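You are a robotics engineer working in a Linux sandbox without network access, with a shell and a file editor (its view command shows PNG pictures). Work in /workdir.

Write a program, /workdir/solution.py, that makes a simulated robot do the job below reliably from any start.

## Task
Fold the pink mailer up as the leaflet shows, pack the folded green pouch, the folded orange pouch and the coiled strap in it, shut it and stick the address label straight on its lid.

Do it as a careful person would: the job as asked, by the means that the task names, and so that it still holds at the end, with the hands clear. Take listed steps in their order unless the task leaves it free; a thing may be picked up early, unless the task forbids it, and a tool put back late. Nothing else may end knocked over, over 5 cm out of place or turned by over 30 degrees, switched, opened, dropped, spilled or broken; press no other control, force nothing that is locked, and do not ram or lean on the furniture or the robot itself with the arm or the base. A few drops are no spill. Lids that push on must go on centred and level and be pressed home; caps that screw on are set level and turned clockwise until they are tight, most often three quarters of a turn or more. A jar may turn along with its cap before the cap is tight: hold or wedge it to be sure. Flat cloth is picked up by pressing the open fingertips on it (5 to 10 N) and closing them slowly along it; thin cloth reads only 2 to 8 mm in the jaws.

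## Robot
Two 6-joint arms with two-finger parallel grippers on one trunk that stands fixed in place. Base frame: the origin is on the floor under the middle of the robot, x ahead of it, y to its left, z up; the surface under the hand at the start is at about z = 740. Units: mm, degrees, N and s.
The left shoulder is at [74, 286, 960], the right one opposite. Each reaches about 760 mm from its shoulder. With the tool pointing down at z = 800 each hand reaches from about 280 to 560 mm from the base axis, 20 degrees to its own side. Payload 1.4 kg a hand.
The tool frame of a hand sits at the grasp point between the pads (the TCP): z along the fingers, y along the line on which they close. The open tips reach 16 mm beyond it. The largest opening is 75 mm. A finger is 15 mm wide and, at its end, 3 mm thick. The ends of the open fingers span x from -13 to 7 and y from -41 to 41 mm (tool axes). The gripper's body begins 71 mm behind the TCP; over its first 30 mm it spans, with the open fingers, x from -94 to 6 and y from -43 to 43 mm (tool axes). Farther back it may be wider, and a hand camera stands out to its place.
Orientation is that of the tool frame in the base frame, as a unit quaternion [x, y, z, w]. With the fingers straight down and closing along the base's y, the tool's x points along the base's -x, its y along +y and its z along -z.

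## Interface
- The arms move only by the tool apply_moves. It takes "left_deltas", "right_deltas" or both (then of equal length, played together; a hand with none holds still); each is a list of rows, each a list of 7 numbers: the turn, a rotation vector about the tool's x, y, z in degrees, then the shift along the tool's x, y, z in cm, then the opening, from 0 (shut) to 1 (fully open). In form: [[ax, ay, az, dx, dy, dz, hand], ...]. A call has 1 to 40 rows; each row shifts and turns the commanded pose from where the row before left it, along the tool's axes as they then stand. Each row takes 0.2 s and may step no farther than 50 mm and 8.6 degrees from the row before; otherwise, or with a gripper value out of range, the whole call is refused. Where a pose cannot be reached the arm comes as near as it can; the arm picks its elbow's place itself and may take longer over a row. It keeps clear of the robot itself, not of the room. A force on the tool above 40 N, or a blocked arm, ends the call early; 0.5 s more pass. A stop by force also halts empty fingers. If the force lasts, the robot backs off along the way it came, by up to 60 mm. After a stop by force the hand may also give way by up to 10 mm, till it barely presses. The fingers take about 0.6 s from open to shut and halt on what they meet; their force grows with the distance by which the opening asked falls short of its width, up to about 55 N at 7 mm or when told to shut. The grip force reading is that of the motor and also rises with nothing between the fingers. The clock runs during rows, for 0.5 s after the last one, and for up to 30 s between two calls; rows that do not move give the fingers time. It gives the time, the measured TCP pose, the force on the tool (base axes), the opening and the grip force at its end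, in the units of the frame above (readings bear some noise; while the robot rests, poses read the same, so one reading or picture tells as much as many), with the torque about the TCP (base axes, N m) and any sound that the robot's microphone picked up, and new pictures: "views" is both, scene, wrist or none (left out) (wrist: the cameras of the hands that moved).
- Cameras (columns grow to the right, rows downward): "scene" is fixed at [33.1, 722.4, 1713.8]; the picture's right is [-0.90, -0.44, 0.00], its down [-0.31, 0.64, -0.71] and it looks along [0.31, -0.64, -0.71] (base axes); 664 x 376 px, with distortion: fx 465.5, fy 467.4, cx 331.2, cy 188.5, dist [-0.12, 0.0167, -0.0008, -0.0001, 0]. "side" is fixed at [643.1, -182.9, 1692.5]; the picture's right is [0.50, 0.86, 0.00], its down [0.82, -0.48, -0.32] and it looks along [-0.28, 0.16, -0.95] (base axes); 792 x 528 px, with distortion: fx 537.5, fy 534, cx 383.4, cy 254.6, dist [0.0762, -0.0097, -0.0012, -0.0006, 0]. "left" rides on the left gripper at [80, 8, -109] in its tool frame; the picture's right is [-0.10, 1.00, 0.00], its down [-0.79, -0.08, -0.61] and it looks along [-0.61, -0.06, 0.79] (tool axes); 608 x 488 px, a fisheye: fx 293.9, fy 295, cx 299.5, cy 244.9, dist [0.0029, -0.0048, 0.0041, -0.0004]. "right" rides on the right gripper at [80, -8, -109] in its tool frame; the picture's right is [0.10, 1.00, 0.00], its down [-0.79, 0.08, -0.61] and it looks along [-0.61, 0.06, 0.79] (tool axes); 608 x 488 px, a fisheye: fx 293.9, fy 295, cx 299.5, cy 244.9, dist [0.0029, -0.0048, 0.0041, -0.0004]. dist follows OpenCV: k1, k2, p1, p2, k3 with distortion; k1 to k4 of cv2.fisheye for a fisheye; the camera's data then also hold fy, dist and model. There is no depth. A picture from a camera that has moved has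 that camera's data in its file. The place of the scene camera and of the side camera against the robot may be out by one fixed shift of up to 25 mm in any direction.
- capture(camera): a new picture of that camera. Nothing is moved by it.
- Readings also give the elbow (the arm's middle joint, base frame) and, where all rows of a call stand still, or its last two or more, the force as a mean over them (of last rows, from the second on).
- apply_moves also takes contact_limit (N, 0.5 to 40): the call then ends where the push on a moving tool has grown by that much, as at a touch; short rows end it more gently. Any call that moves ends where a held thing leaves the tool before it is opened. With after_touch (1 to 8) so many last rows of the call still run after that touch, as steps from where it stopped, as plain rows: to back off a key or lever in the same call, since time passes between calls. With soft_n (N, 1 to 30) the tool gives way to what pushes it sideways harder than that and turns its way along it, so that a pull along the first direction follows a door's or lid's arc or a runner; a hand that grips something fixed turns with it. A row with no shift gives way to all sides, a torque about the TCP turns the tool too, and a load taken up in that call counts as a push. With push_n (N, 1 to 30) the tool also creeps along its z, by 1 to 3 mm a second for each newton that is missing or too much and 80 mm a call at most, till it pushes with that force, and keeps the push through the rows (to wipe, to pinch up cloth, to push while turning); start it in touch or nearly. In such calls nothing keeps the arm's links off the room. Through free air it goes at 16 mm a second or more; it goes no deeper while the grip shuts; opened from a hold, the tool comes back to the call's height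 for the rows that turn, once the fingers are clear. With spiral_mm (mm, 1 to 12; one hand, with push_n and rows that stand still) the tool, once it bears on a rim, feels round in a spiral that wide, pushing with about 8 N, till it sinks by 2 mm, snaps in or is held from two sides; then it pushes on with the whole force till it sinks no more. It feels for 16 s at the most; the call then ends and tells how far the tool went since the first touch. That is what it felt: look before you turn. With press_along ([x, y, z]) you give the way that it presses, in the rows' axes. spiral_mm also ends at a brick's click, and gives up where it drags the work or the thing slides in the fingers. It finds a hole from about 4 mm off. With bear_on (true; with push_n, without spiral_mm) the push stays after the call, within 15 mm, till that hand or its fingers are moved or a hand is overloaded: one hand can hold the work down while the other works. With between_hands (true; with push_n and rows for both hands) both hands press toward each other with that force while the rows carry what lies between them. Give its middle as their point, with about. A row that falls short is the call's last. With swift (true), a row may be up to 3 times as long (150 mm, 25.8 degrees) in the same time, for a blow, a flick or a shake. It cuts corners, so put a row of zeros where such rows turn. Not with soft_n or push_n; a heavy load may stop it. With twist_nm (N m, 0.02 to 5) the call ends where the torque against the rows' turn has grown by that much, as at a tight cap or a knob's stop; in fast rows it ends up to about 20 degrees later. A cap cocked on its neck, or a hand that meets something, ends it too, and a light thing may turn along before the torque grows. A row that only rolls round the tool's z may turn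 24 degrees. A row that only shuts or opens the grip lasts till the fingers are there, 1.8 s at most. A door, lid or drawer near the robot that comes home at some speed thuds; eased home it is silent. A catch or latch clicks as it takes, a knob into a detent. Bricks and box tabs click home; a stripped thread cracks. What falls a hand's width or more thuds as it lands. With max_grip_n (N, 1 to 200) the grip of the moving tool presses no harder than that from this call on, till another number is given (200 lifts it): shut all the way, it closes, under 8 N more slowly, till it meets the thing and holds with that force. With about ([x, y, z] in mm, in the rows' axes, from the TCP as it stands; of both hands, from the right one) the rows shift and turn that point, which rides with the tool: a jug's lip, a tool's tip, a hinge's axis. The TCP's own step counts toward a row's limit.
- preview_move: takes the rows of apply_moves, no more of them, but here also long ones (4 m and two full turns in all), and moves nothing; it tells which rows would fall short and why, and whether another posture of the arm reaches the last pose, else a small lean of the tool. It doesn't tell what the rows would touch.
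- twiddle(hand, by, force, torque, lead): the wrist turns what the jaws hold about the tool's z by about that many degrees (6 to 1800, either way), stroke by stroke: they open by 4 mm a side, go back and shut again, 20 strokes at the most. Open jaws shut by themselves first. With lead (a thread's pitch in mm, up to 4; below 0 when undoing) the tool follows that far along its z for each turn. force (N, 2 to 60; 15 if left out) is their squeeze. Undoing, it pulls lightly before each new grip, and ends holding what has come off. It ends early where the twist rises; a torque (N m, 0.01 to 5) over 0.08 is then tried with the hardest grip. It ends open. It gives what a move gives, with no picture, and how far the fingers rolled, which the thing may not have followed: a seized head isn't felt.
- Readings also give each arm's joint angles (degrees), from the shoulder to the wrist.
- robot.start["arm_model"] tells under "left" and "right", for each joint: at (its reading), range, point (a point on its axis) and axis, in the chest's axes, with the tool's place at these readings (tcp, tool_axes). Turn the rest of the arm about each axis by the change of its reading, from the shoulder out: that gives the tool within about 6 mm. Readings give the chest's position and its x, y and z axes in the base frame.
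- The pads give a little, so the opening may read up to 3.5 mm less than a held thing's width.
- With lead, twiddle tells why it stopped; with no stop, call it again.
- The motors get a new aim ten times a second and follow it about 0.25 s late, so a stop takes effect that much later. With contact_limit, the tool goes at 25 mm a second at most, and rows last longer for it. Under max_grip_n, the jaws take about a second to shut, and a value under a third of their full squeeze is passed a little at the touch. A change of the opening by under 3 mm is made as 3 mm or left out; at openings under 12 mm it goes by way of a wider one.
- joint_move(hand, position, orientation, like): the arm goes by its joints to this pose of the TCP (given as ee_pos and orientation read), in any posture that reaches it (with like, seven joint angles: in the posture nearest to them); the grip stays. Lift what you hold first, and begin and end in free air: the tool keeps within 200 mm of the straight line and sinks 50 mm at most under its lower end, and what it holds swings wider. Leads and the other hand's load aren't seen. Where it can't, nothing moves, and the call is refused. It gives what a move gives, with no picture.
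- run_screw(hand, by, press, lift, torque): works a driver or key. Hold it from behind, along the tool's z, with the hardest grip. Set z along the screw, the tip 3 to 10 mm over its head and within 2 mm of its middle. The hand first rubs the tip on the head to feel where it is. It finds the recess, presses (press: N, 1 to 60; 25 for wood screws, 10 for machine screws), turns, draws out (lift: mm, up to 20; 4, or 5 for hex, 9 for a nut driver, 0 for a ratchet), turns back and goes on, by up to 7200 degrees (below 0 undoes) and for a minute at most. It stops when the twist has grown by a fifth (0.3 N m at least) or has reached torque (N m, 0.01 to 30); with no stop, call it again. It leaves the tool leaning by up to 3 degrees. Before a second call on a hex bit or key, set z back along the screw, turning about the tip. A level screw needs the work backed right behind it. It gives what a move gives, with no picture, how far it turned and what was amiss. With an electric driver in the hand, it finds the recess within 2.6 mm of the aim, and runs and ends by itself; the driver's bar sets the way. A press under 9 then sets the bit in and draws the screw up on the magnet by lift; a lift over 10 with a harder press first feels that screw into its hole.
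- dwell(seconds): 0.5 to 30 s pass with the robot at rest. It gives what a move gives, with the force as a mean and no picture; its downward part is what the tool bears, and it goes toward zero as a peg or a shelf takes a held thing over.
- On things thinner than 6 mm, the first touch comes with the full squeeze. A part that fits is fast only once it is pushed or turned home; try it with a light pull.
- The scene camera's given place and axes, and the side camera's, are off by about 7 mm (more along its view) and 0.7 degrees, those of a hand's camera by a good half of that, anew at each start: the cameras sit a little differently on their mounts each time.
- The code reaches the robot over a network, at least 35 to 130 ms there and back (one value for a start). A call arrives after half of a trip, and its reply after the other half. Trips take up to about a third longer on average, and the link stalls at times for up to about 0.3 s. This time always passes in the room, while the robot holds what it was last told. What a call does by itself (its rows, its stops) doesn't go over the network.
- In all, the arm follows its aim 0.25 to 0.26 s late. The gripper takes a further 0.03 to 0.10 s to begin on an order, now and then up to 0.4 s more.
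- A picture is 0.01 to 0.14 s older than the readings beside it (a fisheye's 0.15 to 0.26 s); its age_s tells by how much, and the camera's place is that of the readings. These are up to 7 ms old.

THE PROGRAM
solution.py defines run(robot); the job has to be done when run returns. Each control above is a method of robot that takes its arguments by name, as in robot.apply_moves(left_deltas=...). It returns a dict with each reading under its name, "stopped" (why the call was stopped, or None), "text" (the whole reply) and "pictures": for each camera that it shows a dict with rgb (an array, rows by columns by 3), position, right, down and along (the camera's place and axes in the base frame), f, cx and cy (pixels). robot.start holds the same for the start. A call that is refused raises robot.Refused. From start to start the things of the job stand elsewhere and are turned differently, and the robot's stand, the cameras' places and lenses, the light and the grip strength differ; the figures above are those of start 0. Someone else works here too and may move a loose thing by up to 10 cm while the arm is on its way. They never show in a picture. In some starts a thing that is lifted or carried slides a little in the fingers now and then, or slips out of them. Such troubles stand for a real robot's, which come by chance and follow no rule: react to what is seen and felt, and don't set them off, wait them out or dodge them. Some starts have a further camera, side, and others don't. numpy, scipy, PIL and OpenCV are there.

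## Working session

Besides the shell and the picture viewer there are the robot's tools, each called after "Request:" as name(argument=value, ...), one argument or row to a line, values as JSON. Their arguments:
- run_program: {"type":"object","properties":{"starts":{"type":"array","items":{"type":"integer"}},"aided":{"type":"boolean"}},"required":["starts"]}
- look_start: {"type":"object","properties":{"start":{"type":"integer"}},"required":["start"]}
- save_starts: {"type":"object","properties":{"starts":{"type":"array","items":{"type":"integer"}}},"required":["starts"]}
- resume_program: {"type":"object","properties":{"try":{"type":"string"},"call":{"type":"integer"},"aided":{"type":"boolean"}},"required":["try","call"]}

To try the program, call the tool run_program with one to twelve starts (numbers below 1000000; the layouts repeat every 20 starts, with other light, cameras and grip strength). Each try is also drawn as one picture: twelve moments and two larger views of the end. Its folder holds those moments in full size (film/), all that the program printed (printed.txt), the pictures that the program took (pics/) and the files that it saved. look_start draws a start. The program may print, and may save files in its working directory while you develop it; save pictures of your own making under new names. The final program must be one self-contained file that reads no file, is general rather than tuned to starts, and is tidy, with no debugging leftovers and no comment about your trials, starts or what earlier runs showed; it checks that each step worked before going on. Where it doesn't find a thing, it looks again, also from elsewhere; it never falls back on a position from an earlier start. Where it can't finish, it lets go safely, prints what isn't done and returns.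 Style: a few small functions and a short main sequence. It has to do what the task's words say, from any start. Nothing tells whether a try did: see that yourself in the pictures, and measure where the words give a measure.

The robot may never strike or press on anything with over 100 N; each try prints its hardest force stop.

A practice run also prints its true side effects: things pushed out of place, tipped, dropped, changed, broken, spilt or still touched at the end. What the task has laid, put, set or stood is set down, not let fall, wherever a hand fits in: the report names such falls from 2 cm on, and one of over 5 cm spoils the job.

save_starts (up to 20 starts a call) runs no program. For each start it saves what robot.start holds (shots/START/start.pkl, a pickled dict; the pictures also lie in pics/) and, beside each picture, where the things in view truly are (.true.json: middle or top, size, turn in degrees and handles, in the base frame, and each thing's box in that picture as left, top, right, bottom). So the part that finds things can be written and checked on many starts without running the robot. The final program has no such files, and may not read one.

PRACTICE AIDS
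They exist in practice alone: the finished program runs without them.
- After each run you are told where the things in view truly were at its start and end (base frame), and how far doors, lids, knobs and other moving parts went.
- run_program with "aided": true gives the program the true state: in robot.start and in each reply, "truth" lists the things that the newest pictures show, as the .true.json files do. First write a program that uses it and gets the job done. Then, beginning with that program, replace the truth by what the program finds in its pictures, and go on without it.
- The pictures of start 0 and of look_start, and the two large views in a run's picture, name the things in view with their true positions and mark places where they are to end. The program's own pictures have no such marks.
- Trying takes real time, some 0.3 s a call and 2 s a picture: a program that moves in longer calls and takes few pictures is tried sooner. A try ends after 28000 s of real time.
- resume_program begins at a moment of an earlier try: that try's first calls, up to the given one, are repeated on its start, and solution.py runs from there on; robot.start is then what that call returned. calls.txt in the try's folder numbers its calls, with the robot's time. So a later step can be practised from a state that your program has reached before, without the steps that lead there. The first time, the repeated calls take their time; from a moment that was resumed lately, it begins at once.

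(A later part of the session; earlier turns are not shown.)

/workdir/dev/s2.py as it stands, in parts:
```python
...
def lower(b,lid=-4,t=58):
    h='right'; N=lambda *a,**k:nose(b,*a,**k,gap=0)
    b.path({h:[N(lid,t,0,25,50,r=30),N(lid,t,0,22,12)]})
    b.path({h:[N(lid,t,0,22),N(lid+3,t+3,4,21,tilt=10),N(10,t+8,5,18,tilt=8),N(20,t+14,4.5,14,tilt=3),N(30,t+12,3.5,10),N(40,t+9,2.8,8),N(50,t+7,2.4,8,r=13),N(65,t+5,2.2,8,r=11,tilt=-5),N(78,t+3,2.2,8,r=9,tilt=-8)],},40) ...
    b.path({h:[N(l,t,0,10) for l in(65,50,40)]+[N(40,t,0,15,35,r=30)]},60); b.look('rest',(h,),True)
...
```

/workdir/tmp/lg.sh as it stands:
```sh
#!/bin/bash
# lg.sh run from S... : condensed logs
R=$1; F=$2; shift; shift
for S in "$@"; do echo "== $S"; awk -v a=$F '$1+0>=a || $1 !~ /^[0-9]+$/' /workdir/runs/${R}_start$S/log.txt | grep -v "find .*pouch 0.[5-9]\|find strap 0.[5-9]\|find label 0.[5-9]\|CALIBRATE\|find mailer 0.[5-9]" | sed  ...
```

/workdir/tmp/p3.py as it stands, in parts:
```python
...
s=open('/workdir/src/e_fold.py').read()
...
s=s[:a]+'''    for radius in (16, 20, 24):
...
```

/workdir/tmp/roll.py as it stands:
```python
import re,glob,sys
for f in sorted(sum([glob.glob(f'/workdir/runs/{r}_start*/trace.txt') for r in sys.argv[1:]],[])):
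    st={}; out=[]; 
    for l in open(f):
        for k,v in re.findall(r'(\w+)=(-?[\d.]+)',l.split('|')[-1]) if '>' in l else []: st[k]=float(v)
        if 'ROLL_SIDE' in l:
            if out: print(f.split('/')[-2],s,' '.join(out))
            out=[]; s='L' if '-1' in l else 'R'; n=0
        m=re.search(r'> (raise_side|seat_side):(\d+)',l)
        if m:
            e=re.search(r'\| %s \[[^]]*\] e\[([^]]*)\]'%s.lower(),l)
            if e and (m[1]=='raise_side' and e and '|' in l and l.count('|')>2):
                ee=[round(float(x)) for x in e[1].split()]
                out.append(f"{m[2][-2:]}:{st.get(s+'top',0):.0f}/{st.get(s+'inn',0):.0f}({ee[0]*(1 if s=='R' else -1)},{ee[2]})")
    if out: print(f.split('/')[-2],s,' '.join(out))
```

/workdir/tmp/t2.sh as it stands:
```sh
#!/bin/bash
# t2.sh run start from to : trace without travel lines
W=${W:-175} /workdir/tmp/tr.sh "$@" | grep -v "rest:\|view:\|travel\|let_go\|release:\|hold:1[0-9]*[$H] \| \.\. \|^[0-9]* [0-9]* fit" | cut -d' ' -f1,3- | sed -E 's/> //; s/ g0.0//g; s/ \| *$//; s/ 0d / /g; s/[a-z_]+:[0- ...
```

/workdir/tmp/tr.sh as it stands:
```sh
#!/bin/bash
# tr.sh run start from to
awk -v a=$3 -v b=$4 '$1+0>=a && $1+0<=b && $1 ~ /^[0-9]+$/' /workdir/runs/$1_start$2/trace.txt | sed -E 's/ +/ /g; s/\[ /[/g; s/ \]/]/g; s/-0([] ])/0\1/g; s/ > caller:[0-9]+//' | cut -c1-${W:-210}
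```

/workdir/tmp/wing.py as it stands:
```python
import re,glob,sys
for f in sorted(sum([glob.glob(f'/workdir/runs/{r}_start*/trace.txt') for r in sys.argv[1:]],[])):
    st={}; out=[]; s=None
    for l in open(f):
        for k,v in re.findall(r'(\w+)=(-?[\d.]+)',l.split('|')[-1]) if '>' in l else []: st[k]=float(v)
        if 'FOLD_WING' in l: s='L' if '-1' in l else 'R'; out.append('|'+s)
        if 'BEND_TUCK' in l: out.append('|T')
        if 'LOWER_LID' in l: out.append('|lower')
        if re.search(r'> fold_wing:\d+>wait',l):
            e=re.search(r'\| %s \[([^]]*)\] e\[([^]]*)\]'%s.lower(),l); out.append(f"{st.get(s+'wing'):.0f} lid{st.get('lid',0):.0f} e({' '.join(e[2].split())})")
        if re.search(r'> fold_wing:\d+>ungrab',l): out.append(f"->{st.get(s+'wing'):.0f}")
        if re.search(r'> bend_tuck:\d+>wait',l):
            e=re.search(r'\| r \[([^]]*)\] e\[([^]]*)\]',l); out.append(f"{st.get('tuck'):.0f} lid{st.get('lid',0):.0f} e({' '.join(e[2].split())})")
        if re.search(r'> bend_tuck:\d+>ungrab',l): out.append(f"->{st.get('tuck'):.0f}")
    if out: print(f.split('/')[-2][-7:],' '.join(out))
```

```bash
cd /workdir; W=190 bash tmp/lg.sh 092 308 38; python tmp/roll.py 092 093 | cut -c1-260
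```

```text
== 38
308 503 ROLL_SIDE -1
308 503 PROP_SIDE -1 -> (394,8,-91) err(12,9,-2) front=79 back=73 Rinn=8 Rfe=88 Rbe=87 Lout=41 Ltop=4 Linn=9[13] Lfe=86 Lbe=86
342 572 SEAT_SIDE -1
351 587 .. seat_side:1713 ['stopped in row 3 (left hand): the force on the tool passed its limit at 53 N']
351 587 TROUBLE stopped in row 3 (left hand): the force on the tool passed its limit at 53 N
351 587 TROUBLE stopped in row 3 (left hand): the force on the tool passed its limit at 53 N
364 602 look (410,-3,-95) err(11,10,-2) front=90 back=83 Rbe=42[84] Lout=90 Ltop=66[74] Linn=64[105] Lbe=86
364 602 ROLL_SIDE -1
371 617 SEAT_SIDE -1
380 634 .. seat_side:1713 ['heard: click, click']
387 643 look (410,-3,-95) err(11,10,-1) back=93 Rfe=89[86] Lwing=0[8]
387 643 ROLL_SIDE 1
387 643 PROP_SIDE 1 -> (409,-8,-96) err(17,10,-2) back=90 Rout=42 Rtop=2 Rinn=9
417 700 SEAT_SIDE 1
422 710 .. seat_side:1710 ['heard: click, click']
430 721 look (410,-8,-96) err(16,9,-2)
430 721 PACK_ITEM green pouch
436 730 picked green pouch 0.66 (434,-325,26) err(-5,-11,-3) (434,-325,-154) (14, 10, 0, 75) 45.4
448 745 look (411,-5,-97) err(13,12,-3)
448 745 PACK_ITEM orange pouch
454 753 picked orange pouch 0.74 (308,-324,55) err(-7,-5,-2) (308,-324,-125) (14, 10, 0, 75) 45.6
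466 766 look (411,-5,-97) err(13,12,-3)
466 766 PACK_ITEM strap
472 778 picked strap 0.72 (380,-425,-171) err(-2,-14,-172) (380,-425,129) (14, 0, 0, 75) 37.8
484 794 look (411,-5,-97) err(13,12,-3)
484 794 FOLD_WING -1 -> (412,-6,-96) err(12,12,-1) Lwing=91[98]
498 821 FOLD_WING 1 -> (416,-4,-96) err(13,12,-3) Rwing=90 Lwing=92[98]
512 849 CREASE_TUCK -> (422,-8,-97) err(16,14,-4) tuck=60[55]
529 880 BEND_TUCK -> (426,-8,-97) err(16,12,-3) lid=2 tuck=60[69] Lwing=95
551 914 BEND_TUCK -> (430,-8,-97) err(14,13,-2) tuck=63[69]
573 948 LOWER_LID -> (429,-8,-96) err(14,13,-1) lid=49 tuck=80[76]
591 976 look (432,-9,-96) err(13,9,-1) lid=54 tuck=55 Ltop=90[85]
591 976 LOWER_LID -> (445,-11,-97) err(14,11,-2)
605 997 LOWER_LID -> (457,-13,-97) err(14,9,-2)
619 1019 LOWER_LID -> (468,-14,-97) err(14,10,-1)
640 1046 END cpu 6 (468,-14,-97) err(14,10,-1) lid=54

092_start38 L 72:4/12(-1,-2) 74:18/24(-7,0) 75:48/26(-8,-2) 76:73/32(-2,-2) 77:74/31(-2,-1) 79:74/32(2,0)
092_start38 R 72:6/16(-3,3) 74:20/26(-6,3) 75:38/26(-5,3) 76:88/27(5,-5) 77:95/19(4,-5) 79:94/20(6,-6)
093_start37 L 72:9/18(-2,8) 74:24/24(-4,4) 75:44/25(0,1) 76:98/29(9,-9) 77:96/19(5,-6) 79:95/19(8,-7)
093_start37 R 72:7/20(-5,4) 74:19/29(-5,1) 75:40/30(-4,1) 76:86/34(5,-8) 77:93/24(5,-7) 79:91/24(6,-8)
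```

```bash
cd /workdir; W=210 bash tmp/t2.sh 092 38 338 352; W=210 bash tmp/t2.sh 092 38 371 381; sed -n 1706,1716p solution.py
```

```text
338 raise_side:1674 | r [53 -14 2] e[9 2 0] 2d F[6 0 22] | l [-86 21 69] e[7 -7 0] 2d F[-4 0 3] g31.9 | Ltop=17.9 Linn=23.7 Lout=90.6 Lfe=93 Lbe=91
339 raise_side:1675 | r [54 -15 2] e[10 1 -1] 2d F[3 0 24] | l [-82 21 59] e[8 -7 -2] 2d F[0 2 5] g32.1 | Ltop=48.3 Linn=25.9 Lout=90.3 Lfe=90 Lbe=92
340 raise_side:1676 | r [59 -16 0] e[15 0 -3] 3d F[0 0 22] | l [-86 21 51] e[2 -7 -2] 2d F[0 -2 11] g29.7 | Ltop=73.1 Lout=86.0 Lfe=89 Linn=32.4 Lbe=91 back=79
341 raise_side:1677 | r [58 -17 0] e[14 -1 -3] 3d F[1 1 24] | l [-80 23 47] e[2 -5 -1] 1d F[-1 -1 2] g42.4 | Ltop=73.9 Lout=90.5 Lfe=91 Linn=30.9 Lbe=98 back=80
342 raise_side:1679 | r [56 -16 1] e[12 0 -2] 3d F[1 -1 23] | l [-77 26 43] e[-2 -2 0] 1d F[-1 -1 2] g55.9 | Ltop=73.8 Lout=90.4 Lfe=90 Linn=32.4
342 SEAT_SIDE -1
343 seat_side:1702 | r [56 -16 1] e[12 0 -2] 3d F[2 0 23] | l [-71 34 23] e[8 4 5] 3d F[0 -1 1] g37.5 | Linn=82.5 Lout=88.4 Ltop=69.2 Lfe=89 Lbe=89 back=81
344 seat_side:1704 | r [54 -13 3] e[10 3 1] 2d F[3 -2 11] | Linn=82.3 Ltop=69.4
345 seat_side:1706 | l [-83 32 21] e[10 2 3] 2d F[2 0 2] g8.6 | Lout=89.9 Linn=110.6 Lfe=90 Lbe=90 Rbe=84 Rout=0.2 back=82 box=(399, 9, -93, 0)
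346 seat_side:1708 | l [-86 31 20] e[7 1 7] 3d F[0 -3 18] g8.6 | Lout=90.0 Linn=111.2 Ltop=68.9
347 seat_side:1710 | l [-87 31 19] e[6 1 6] 2d F[-1 -4 18] g9.2 | Linn=110.7 Ltop=69.4
348 seat_side:1710 | l [-88 31 16] e[5 1 3] 2d F[1 -4 20] g9.7 | Linn=109.5 Ltop=70.6
349 seat_side:1710 | l [-92 27 11] e[1 -3 -2] 2d F[0 -3 24] g9.7 | Linn=108.7 Ltop=71.4 back=83
350 seat_side:1710 | l [-92 27 11] e[1 -3 -2] 2d F[-1 -4 23] g9.7 | Lout=89.9 Linn=108.2 Ltop=71.9
351 .. seat_side:1713 ['stopped in row 3 (left hand): the force on the tool passed its limit at 53 N (the readings are from after the stop); the commanded pose is now the measured one']
351 seat_side:1713 | l [-83 32 16] e[0 2 -2] 3d F[1 0 -1] g19.7 | Lout=89.7 Linn=105.4 Ltop=73.6 box=(401, 9, -93, 0)
351 TROUBLE stopped in row 3 (left hand): the force on the tool passed its limit at 53 N (the readings are from after the stop); the commanded pose is now the measured one
351 TROUBLE stopped in row 3 (left hand): the force on the tool passed its limit at 53 N (the readings are from after the stop); the commanded pose is now the measured one
371 raise_again:1692 | r [49 -20 0] e[5 -4 -2] 1d F[0 -2 23] | l [-83 16 29] e[-9 -12 -17] 4d F[0 0 -2] g56.2 | Linn=107.4 Lout=89.8 Ltop=71.6 Lbe=90
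371 SEAT_SIDE -1
372 seat_side:1702 | r [47 -20 1] e[3 -4 -2] 1d F[1 -1 24] | l [-82 27 15] e[-3 -3 -3] 1d F[-2 -1 1] g36.2 | Linn=107.0 Ltop=72.0
373 seat_side:1704 | r [45 -17 3] e[1 -1 1] F[0 0 10]
374 seat_side:1706 | l [-94 30 15] e[-1 0 -3] 1d F[1 1 0] g8.4 | Lout=90.0 Linn=106.6 Ltop=73.6 box=(401, 9, -94, 0)
375 seat_side:1708 | l [-96 29 15] e[-3 -1 2] 1d F[1 -1 19] g8.4 | Lout=89.8 Linn=106.8 Ltop=73.4
376 seat_side:1710 | l [-96 29 15] e[-3 -1 2] 1d F[1 0 18] g8.9 | Linn=105.9 Ltop=74.3
377 seat_side:1710 | l [-98 27 13] e[-5 -3 0] 1d F[1 -3 25] g8.9 | Lout=89.7 Linn=104.6 Ltop=75.7
378 seat_side:1710 | l [-100 24 9] e[-7 -6 -4] 2d F[0 -2 26] g9.2 | Linn=102.4 Ltop=77.9
379 seat_side:1710 | l [-100 24 9] e[-7 -6 -4] 2d F[-1 -2 25] g9.2 | Linn=101.2 Ltop=79.1
380 .. seat_side:1713 ['heard: click, click']
380 seat_side:1713 | l [-83 31 17] e[-1 1 -1] F[2 1 -1] g29.7 | Linn=94.1 Lout=89.5 Ltop=85.2 front=88 back=88
381 seat_side:1714 | l [-84 29 90] e[-1 -1 -3] F[-1 0 -2] g29.7
        job.go(s, *[at(18, gap) for gap in (32, 28, 24, 20, 16, 0, 0, 0)], speed=20)
    if 5 < job.gap(s) < 11.5:
        job.go(s, at(16, 0, 3), at(13, 0, 14), speed=15)
        for push in (15, 20, 25, 28):
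            job.go(s, *[at(13, 0, push)] * 4, max_grip_n=9)
            if job.clicks > clicks + 1:
                break
        job.go(s, *[at(13, 14, min(push - 5, 16))] * 2, at(18, 30), max_grip_n=9)
    job.go(s, *[at(18, 30)] * 2, raised(at(18, 30), 75), max_grip_n=200)
```

```bash
cd /workdir; W=210 bash tmp/t2.sh 092 38 484 605; python tmp/wing.py 086 091 092 093
```

```text
484 look (411,-5,-97) err(13,12,-3)
484 FOLD_WING -1
486 grab:1307 | r [54 -57 45] e[-2 0 3] F[0 -1 2] g30.0
487 grab:1308 | r [55 -57 44] e[-1 -1 2] F[-1 0 0] g2.4 | box=(400, 8, -95, 0)
488 grab:1311 | r [57 -58 41] e[1 -1 -1] F[1 -1 15] g2.4
490 fold_wing:1781 | l [-124 79 112] e[0 -2 -4] 1d F[-3 7 -1]
491 fold_wing:1782 | r [56 -60 41] e[0 -4 -1] 1d F[2 1 15] g2.4 | l [-45 60 133] e[5 11 14] 3d F[1 0 0] | Lwing=172 lid=-7 box=(401, 7, -95, 0)
492 wait:780 | l [-44 60 133] e[6 11 14] 3d F[-1 -2 0]
493 fold_wing:1784 | r [57 -57 41] e[1 -1 -1] 1d F[0 -1 14] g2.4 | l [-150 5 114] e[1 3 -2] 1d F[0 2 -1] | Lwing=98
494 ungrab:1316 | r [85 -56 79] e[-3 1 -1] F[-1 1 -1] g35.4
498 look (412,-6,-96) err(12,12,-1) Lwing=91[98]
498 FOLD_WING 1
500 grab:1307 | l [-56 -55 44] e[0 2 2] F[0 1 2] g29.7
501 grab:1308 | l [-56 -55 43] e[0 2 1] F[0 1 1] g2.7 | lid=-1 box=(404, 9, -94, 0)
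502 grab:1311 | l [-59 -55 42] e[-3 2 0] 1d F[-1 1 16] g2.7
504 fold_wing:1781 | r [123 82 116] e[-1 0 0] F[1 3 0]
505 fold_wing:1782 | r [46 58 131] e[-4 8 13] 3d F[0 -1 1] | l [-59 -57 42] e[-3 0 0] 1d F[-1 3 17] g2.4 | Rwing=160 lid=-7 box=(405, 9, -93, 0)
506 wait:780 | r [46 57 131] e[-4 8 13] 3d F[1 -3 0]
507 fold_wing:1784 | r [149 4 117] e[-2 1 0] F[-1 1 2] | l [-59 -55 42] e[-3 2 0] 1d F[-2 -1 15] g2.4 | Rwing=91
508 ungrab:1316 | l [-88 -57 77] e[0 0 -4] 1d F[0 -2 0] g35.4
512 look (416,-4,-96) err(13,12,-3) Rwing=90 Lwing=92[98]
512 CREASE_TUCK
514 grab:1307 | l [-56 -54 43] e[0 2 1] F[0 0 1] g30.5
515 grab:1308 | l [-57 -54 43] e[-1 2 1] F[0 1 0] g2.4 | box=(408, 8, -94, 0)
516 grab:1311 | l [-59 -54 42] e[-3 3 0] 1d F[-1 0 16] g2.4
518 crease_tuck:1801 | r [58 48 204] e[0 -2 2] F[1 -1 0] g59.9
519 crease_tuck:1802 | r [56 48 204] e[-2 -1 2] F[0 0 1] g3.0 | tuck=15 lid=2 box=(409, 8, -94, 0)
520 crease_tuck:1804 | r [56 74 167] e[-2 -2 2] F[2 -4 1] g3.0 | l [-59 -56 41] e[-3 1 -1] 1d F[1 1 14] g2.4 | tuck=100 lid=-16 box=(409, 9, -93, 0)
521 wait:780 | r [56 74 167] e[-2 -2 2] F[0 -3 0] g3.0
522 crease_tuck:1806 | r [57 -1 210] e[-1 1 0] F[0 1 0] g39.7 | l [-59 -54 42] e[-3 2 0] 1d F[0 0 16] g2.4 | tuck=55
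523 crease_tuck:1809 | r [139 -50 228] e[-1 0 -2] 1d F[-1 0 0] | lid=-2
524 ungrab:1316 | l [-89 -58 76] e[-1 -2 -5] 1d F[0 0 -2] g35.4
529 look (422,-8,-97) err(16,14,-4) tuck=60[55]
529 BEND_TUCK
531 grab:1307 | l [-57 -55 43] e[-1 2 1] F[-1 1 0] g29.7
532 grab:1308 | l [-56 -55 43] e[0 2 1] F[0 0 1] g2.4 | box=(415, 8, -94, 0)
533 grab:1311 | l [-59 -55 42] e[-3 2 0] 1d F[-1 -2 16] g2.4
535 bend_tuck:1837 | r [35 31 206] e[0 1 4] F[0 1 1]
536 bend_tuck:1838 | r [35 50 159] e[0 7 18] 4d F[1 -2 8] | l [-59 -56 41] e[-3 0 -1] 1d F[-1 0 16] g2.4 | tuck=116 lid=-10
537 bend_tuck:1841 | r [35 52 159] e[0 8 19] 4d F[1 -3 8] | l [-59 -57 41] e[-3 0 -1] 1d F[-1 2 16] g2.4 | lid=-11
538 bend_tuck:1841 | r [35 52 159] e[0 8 19] 4d F[2 -3 8] | l [-60 -57 41] e[-4 0 -1] 1d F[0 1 15] g2.4
539 bend_tuck:1841 | r [35 52 159] e[0 8 18] 4d F[1 -3 9] | l [-60 -57 41] e[-4 0 -1] 1d F[0 2 15] g2.4
540 bend_tuck:1841 | r [35 52 158] e[0 8 18] 4d F[1 -3 11] | l [-60 -57 41] e[-4 -1 -1] 1d F[-2 3 16] g2.4
541 bend_tuck:1841 | r [36 52 158] e[1 9 18] 4d F[-1 -4 10] | l [-60 -57 41] e[-4 -1 -1] 1d F[-1 2 17] g2.4
542 bend_tuck:1841 | r [36 52 157] e[1 9 17] 4d F[1 -3 11] | l [-60 -58 41] e[-4 -1 -1] 1d F[-1 2 16] g2.4
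543 bend_tuck:1841 | r [36 52 157] e[1 9 16] 4d F[1 -2 12] | l [-60 -58 41] e[-4 -1 -1] 1d F[-3 3 16] g2.4
544 wait:780 | r [36 52 157] e[1 9 16] 4d F[0 -2 12]
545 bend_tuck:1847 | r [35 21 200] e[0 -1 1] F[3 -3 -2] | l [-59 -55 42] e[-3 2 0] 1d F[-2 -1 16] g2.4 | tuck=69 lid=0
546 bend_tuck:1848 | r [137 -39 215] e[-3 1 0] F[-1 1 1]
547 ungrab:1316 | l [-88 -56 77] e[0 1 -4] F[2 0 -1] g35.4
551 look (426,-8,-97) err(16,12,-3) lid=2 tuck=60[69] Lwing=95
551 BEND_TUCK
553 grab:1307 | l [-57 -54 43] e[-1 3 1] F[0 0 1] g30.5
554 grab:1308 | l [-57 -55 43] e[-1 2 1] F[0 0 1] g2.4 | back=90 box=(418, 7, -95, 0)
555 grab:1311 | l [-59 -56 42] e[-3 1 0] 1d F[0 -2 14] g2.7
557 bend_tuck:1837 | r [35 23 204] e[0 1 3] F[-2 2 2]
558 bend_tuck:1838 | r [35 45 158] e[0 7 18] 4d F[1 -2 8] | l [-60 -57 41] e[-4 0 -1] 1d F[-1 1 14] g2.4 | tuck=116 lid=-10
559 bend_tuck:1841 | r [35 46 158] e[0 7 19] 4d F[1 -3 9] | l [-60 -57 41] e[-4 0 -1] 1d F[-1 1 15] g2.4
560 bend_tuck:1841 | r [35 47 158] e[0 7 18] 4d F[1 -3 8] | l [-60 -57 41] e[-4 0 -1] 1d F[-2 3 15] g2.4
561 bend_tuck:1841 | r [35 47 158] e[0 7 18] 4d F[2 -4 9] | l [-60 -57 41] e[-4 -1 -1] 1d F[-1 3 15] g2.4
562 bend_tuck:1841 | r [35 47 157] e[0 8 18] 4d F[1 -3 11] | l [-60 -57 41] e[-4 -1 -1] 1d F[-3 2 15] g2.4
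563 bend_tuck:1841 | r [35 47 157] e[0 8 17] 4d F[1 -4 11] | l [-60 -58 41] e[-4 -1 -1] 1d F[-1 1 18] g2.4
564 bend_tuck:1841 | r [36 47 156] e[1 8 17] 4d F[0 -4 11] | l [-60 -58 41] e[-4 -1 -1] 1d F[-2 3 16] g2.4
565 bend_tuck:1841 | r [36 48 156] e[1 8 16] 4d F[0 -3 13] | l [-61 -58 41] e[-5 -1 -1] 1d F[-1 3 15] g2.4
566 wait:780 | r [36 48 156] e[1 8 16] 4d F[0 -4 13]
567 bend_tuck:1847 | r [34 14 194] e[-1 -1 -3] F[2 -2 -2] | l [-59 -55 42] e[-3 1 0] 1d F[-1 0 15] g2.4 | tuck=69 lid=1
568 bend_tuck:1848 | r [137 -38 215] e[-3 2 0] 1d F[-2 1 1] | back=89
569 ungrab:1316 | l [-89 -57 76] e[-1 0 -4] F[0 3 -1] g35.4
573 look (430,-8,-97) err(14,13,-2) tuck=63[69]
573 LOWER_LID
575 tip_lid:1859 | r [11 60 201] e[1 -1 2] F[3 -4 -1] g29.4
576 tip_lid:1860 | r [10 21 169] e[0 1 -2] 1d F[2 -4 2] g29.4 | tuck=88 lid=16 back=91
577 follow:1883 | r [9 -28 126] e[-1 1 2] F[-5 3 4] g36.5 | tuck=76 lid=46
579 look (429,-8,-96) err(14,13,-1) lid=49 tuck=80[76]
580 follow:1883 | r [9 -28 123] e[-1 2 7] 1d F[1 -1 3] g64.3 | tuck=73 lid=42
581 follow:1883 | r [10 -28 94] e[0 -7 -6] 2d F[-2 0 2] g40.5 | tuck=96 lid=62 box=(428, 6, -94, 0)
582 follow:1883 | r [10 -32 80] e[0 -2 -2] 1d F[0 0 3] g39.2 | tuck=90 lid=72 box=(432, 6, -93, 0)
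583 follow:1883 | r [12 -37 69] e[2 -3 -5] 1d F[0 1 1] g38.1 | tuck=70 lid=80 box=(431, 6, -94, 0)
584 follow:1883 | r [13 -47 77] e[3 -1 -4] 1d F[3 -2 1] g50.5 | tuck=69 lid=81 box=(426, 5, -94, 0)
585 follow:1883 | r [12 -47 72] e[2 1 5] 1d F[-1 2 7] g50.2 | tuck=57 front=91 lid=85
586 lower_lid:1909 | r [13 -49 68] e[3 -1 1] 1d F[-1 0 17] g50.2 | tuck=48 lid=86
587 wait:780 | r [13 -49 68] e[3 0 1] 1d F[1 1 15] g50.2 | tuck=44 lid=87
588 lower_lid:1911 | r [12 -48 134] e[2 1 -5] 1d F[1 -1 -1] g50.5 | tuck=56 lid=53 box=(424, 5, -95, 0)
591 look (432,-9,-96) err(13,9,-1) lid=54 tuck=55 Ltop=90[85]
591 LOWER_LID
593 lower_lid:1900 | r [8 -32 122] e[-2 0 5] 1d F[0 1 0] g62.1
594 follow:1883 | r [9 -32 120] e[-1 -2 2] F[-1 0 -1] g65.1
595 follow:1883 | r [9 -24 98] e[-1 -3 -1] 1d F[-2 1 1] g41.3 | tuck=71 lid=65 box=(445, 5, -92, 0)
596 follow:1883 | r [10 -29 83] e[0 1 1] F[-2 2 0] g38.3 | tuck=70 lid=72 box=(446, 6, -92, 0)
597 follow:1883 | r [11 -36 73] e[1 -1 -1] 1d F[0 -1 0] g38.3 | tuck=69 lid=78 box=(444, 5, -93, 0)
598 follow:1883 | r [12 -47 77] e[2 -1 -4] 1d F[3 -4 2] g50.5 | lid=81 box=(437, 4, -94, 0)
599 follow:1883 | r [12 -48 71] e[2 1 4] 1d F[4 -4 5] g50.2 | tuck=55 lid=86
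600 lower_lid:1909 | r [12 -48 69] e[2 0 2] 1d F[1 -1 15] g50.2 | tuck=47
601 wait:780 | r [12 -48 68] e[2 0 2] 1d F[1 -1 15] g50.2 | tuck=43 lid=87
602 lower_lid:1911 | r [12 -48 135] e[2 0 -4] 1d F[2 -2 -2] g50.2 | tuck=56 lid=54 box=(436, 4, -95, 0)
605 look (445,-11,-97) err(14,11,-2)
605 LOWER_LID
_start0 |L 162 lid-7 e(2 6 10) ->91 |R 148 lid-7 e(3 3 11) ->83 |T 151 lid-6 e(4 -5 -6) ->86
_start1 |L 151 lid-7 e(-1 5 8) ->85 |R 161 lid-6 e(-2 4 8) ->91 |T 155 lid-6 e(5 -7 -10) ->89
start11 |L 167 lid-6 e(5 6 11) ->94 |R 153 lid-7 e(1 3 9) ->86 |T 155 lid-7 e(7 -8 -14) ->88
start12 |L 156 lid-7 e(2 6 10) ->88 |R 163 lid-7 e(-3 6 11) ->93 |T 156 lid-6 e(5 -6 -14) ->88
_start2 |L 160 lid-6 e(1 5 8) ->91 |R 160 lid-7 e(-1 5 10) ->90 |T 155 lid-4 e(7 -7 -14) ->88
_start3 |L 158 lid-7 e(0 7 10) ->89 |R 161 lid-6 e(-2 5 10) ->91 |T 154 lid-6 e(5 -3 -6) ->88
start24 |L 160 lid-6 e(-3 3 -2) ->90 |R 155 lid-6 e(2 2 1) ->87 |T 154 lid-1 e(19 -17 -39) ->69 |T 95 lid-1 e(19 -17 -42) ->65 |T 106 lid-1 e(20 -17 -40) ->66 |T 154 lid-1 e(6 -6 -16) ->89 |lower |lower |lower
start25 |L 163 lid-6 e(-1 7 5) ->92 |R 172 lid-6 e(-2 6 1) ->98 |T 116 lid-10 e(0 15 21) ->71 |T 116 lid-11 e(2 13 20) ->74 |T 116 lid-12 e(1 14 19) ->71 |T 116 lid-13 e(-0 10 18) ->69 |T 116 lid-12 e(0 10 18) ->69 |T 116 lid-12 e(1 11 19) ->69 |T 116 lid-13 e(0 9 18) ->69 |T 116 lid-12 e(1 10 19) ->69 |T 116 lid-12 e(1 9 18) ->69 |T 116 lid-12 e(1 10 19) ->69 |T 79 lid-1 e(11 -14 -29) ->67 |T 87 lid-1 e(8 -11 -21) ->69
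start26 |L 166 lid-6 e(5 8 14) ->94 |R 167 lid-7 e(-5 10 13) ->94 |T 156 lid-8 e(4 -2 -8) ->89 |lower
start33 |L 160 lid-6 e(6 7 13) ->90 |R 159 lid-7 e(-2 9 14) ->90 |T 156 lid-4 e(5 -5 -15) ->88 |lower
start36 |L 163 lid-7 e(5 9 12) ->92 |R 159 lid-7 e(-2 8 12) ->90 |T 154 lid-1 e(5 -8 -16) ->88 |lower
start38 |L 172 lid-7 e(6 11 14) ->98 |R 160 lid-7 e(-4 8 13) ->91 |T 116 lid-11 e(1 9 16) ->69 |T 116 lid-10 e(1 8 16) ->69 |lower |lower |lower |lower
start37 |L 169 lid-7 e(5 11 16) ->96 |R 155 lid-7 e(-3 5 12) ->88 |T 152 lid-2 e(3 -5 -11) ->86 |lower
```

```bash
cd /workdir; grep -l "lid is caught" runs/*/log.txt
```

```text
runs/088_start0/log.txt
runs/090_start0/log.txt
runs/091_start24/log.txt
```

```bash
cd /workdir; python tmp/wing.py 088 090; W=160 bash tmp/lg.sh 090 0 0 | head -20; W=200 bash tmp/t2.sh 090 0 0 999 | grep "fold_wing\|wait" | head -12
```

```text
_start0 |L 112 lid-14 e(-21 15 11) ->91 |R 108 lid-12 e(22 10 13) ->83 |lower |L 103 lid-2 e(-33 19 7) ->91 |R 103 lid-4 e(26 13 11) ->83 |lower |L 103 lid-3 e(-33 20 10) ->73 |R 104 lid-5 e(25 13 11) ->83 |lower |L 105 lid-9 e(-29 19 12) ->91 |R 150 lid-13 e(-4 10 15) ->88 |lower
_start0 |lower |L 109 lid1 e(-25 17 10) ->91 |R 150 lid-4 e(-2 8 14) ->88 |lower
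== 0
563 934 LOWER_LID
567 942 TROUBLE the lid is caught
576 949 look (406,-144,-95) err(6,-10,-1) lid=15 tuck=81[86] Rtop=90[84] Rwing=90[83] Ltop=90[84] Linn=90[96] Lwing=95[91]
576 949 FOLD_WING -1 -> (407,-146,-96) err(6,-11,-0) lid=8 tuck=84 Lwing=90
590 978 FOLD_WING 1 -> (411,-143,-95) err(5,-10,-1) lid=3 tuck=80 Rwing=90
604 1007 LOWER_LID -> (410,-143,-95) err(4,-10,-1) lid=43 tuck=80[102]
614 1023 .. lower_lid:1889>follow:1867 ['stopped in row 4 (right hand): the held thing left the tool']
623 1037 look (401,-146,-96) err(7,-11,-1) lid=91 tuck=90 Rwing=90 Linn=90[96]
623 1037 STICK_LABEL -> (401,-149,-97) err(7,-11,-1)
661 1106 END cpu 3 (401,-149,-97) err(7,-11,-1)

582 fold_wing:1765 | l [-121 69 110] e[0 0 1] F[1 -1 1]
583 fold_wing:1766 | r [58 -60 42] e[2 -4 0] 2d F[5 3 18] g2.5 | l [-78 54 112] e[-25 17 10] 6d F[-10 -4 2] | Lwing=109 front=89 lid=1 tuck=91 box=(420, -142, -97, 0)
584 wait:769 | l [-78 54 113] e[-25 17 10] 6d F[-7 -2 1] | tuck=90
585 fold_wing:1768 | r [58 -57 42] e[2 -1 0] 1d F[1 0 14] g2.5 | l [-148 -3 87] e[1 1 -2] 1d F[1 1 -3] | front=90 Lwing=91 box=(419, -141, -96, 0)
596 fold_wing:1765 | r [121 74 105] e[0 -1 -2] F[2 4 -1]
597 fold_wing:1766 | r [52 50 118] e[-1 8 14] 3d F[2 -4 2] | l [-56 -60 42] e[0 -4 0] 1d F[-3 1 15] g2.5 | Rwing=150 lid=-4 tuck=80 box=(421, -139, -94, 0)
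598 wait:769 | r [51 49 118] e[-2 8 14] 3d F[0 -3 1]
599 fold_wing:1768 | r [148 -2 95] e[-2 -1 -1] F[-1 0 -1] | l [-58 -57 43] e[-2 0 1] 1d F[0 1 14] g2.5 | Rwing=88
619 wait:769 | r [12 -46 62] e[2 2 -5] 1d F[-1 0 14] g49.8
```

```bash
cd /workdir; cat > tmp/q4.py <<'E'
import re,glob,numpy as np
np.set_printoptions(precision=2,suppress=True,linewidth=200)
R=[]
for f in sorted(glob.glob('runs/08[2-6]_start*/trace.txt')+glob.glob('runs/09[1-3]_start*/trace.txt')):
    st={}; 
    for l in open(f):
        for k,v in re.findall(r'(\w+)=(-?[\d.]+)',l.split('|')[-1]) if '>' in l else []: st[k]=float(v)
        if 'FOLD_WING' in l: s='L' if '-1' in l else 'R'; n=0
        if re.search(r'> fold_wing:\d+ \|',l) and l.count('|')==3:
            n+=1
            P={h:np.array(list(map(float,re.search(r'\| %s \[([^]]*)\]'%h,l)[1].split()))) for h in 'lr'}
            if n==1: me=P[s.lower()]*(1 if s=='R' else -1,1,1); ho=P['r' if s=='L' else 'l']*(-1 if s=='R' else 1,1,1); mx=st.get(s+'wing',0); lid=st.get('lid',0)
            if n==2 and mx>135 and '086' <= f[5:8] : R.append((s=='R',*me,*ho,lid,mx,st[s+'wing'])); 
R=np.array(R,float); print(len(R)); y=R[:,8]
for name,c in (('none',[]),('v',[2]),('v,u',[1,2]),('v,vh',[2,5]),('v,vh,u,uh',[1,2,4,5]),('v,vh,side',[0,2,5]),('v,z',[2,3]),('all',[0,1,2,3,4,5,6])):
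    A=np.c_[R[:,c]-R[:,c].mean(0),np.ones(len(R))]; w=np.linalg.lstsq(A,y,rcond=None)[0]; print(name,w,np.sqrt(((A@w-y)**2).sum()/(len(y)-len(w))).round(1))
print(R[np.argsort(y)].astype(int))
E
python tmp/q4.py
```

```text
26
none [160.42] 6.0
v [  1.47 160.42] 4.8
v,u [ -0.88   0.75 160.42] 4.5
v,vh [  1.59  -0.8  160.42] 4.7
v,vh,u,uh [ -0.86   1.2    0.9   -1.26 160.42] 3.6
v,vh,side [  0.01   1.59  -0.8  160.42] 4.9
v,z [  2.01  -0.53 160.42] 4.6
all [  0.67  -1.15   1.3   -0.39   0.55  -0.99  -0.08 160.42] 3.7
[[  1  54  51 129  56 -60  39  -6 147  83]
 [  0  52  53 125  56 -61  41  -7 150  85]
 [  1  53  54 127  56 -60  45  -7 153  86]
 [  1  52  49 120  64 -61  36  -6 154  87]
 [  1  47  54 130  59 -58  42  -7 155  88]
 [  0  49  55 128  57 -58  44  -7 156  88]
 [  1  48  55 132  52 -61  40  -7 158  90]
 [  0  51  56 128  57 -61  43  -7 158  89]
 [  1  49  57 130  54 -61  40  -7 159  90]
 [  0  53  51 116  60 -65  36  -6 160  91]
 [  1  50  54 128  57 -61  41  -7 160  90]
 [  0  45  56 131  59 -58  42  -6 160  90]
 [  1  46  58 131  59 -57  42  -7 160  91]
 [  0  51  54 127  57 -60  42  -6 160  91]
 [  1  49  51 127  59 -59  41  -6 160  91]
 [  0  51  55 128  59 -61  44  -7 160  91]
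 [  1  50  54 128  58 -57  42  -6 161  91]
 [  0  45  58 130  57 -59  41  -7 162  92]
 [  1  48  55 129  57 -59  43  -7 163  93]
 [  0  51  55 124  57 -61  36  -6 163  92]
 [  0  44  56 132  59 -60  41  -6 166  94]
 [  1  45  57 130  59 -60  44  -7 166  94]
 [  0  45  54 130  59 -60  41  -6 167  94]
 [  0  45  59 134  58 -61  43  -7 169  96]
 [  1  49  56 120  63 -61  38  -6 172  98]
 [  0  45  60 133  56 -60  41  -7 172  98]]
```

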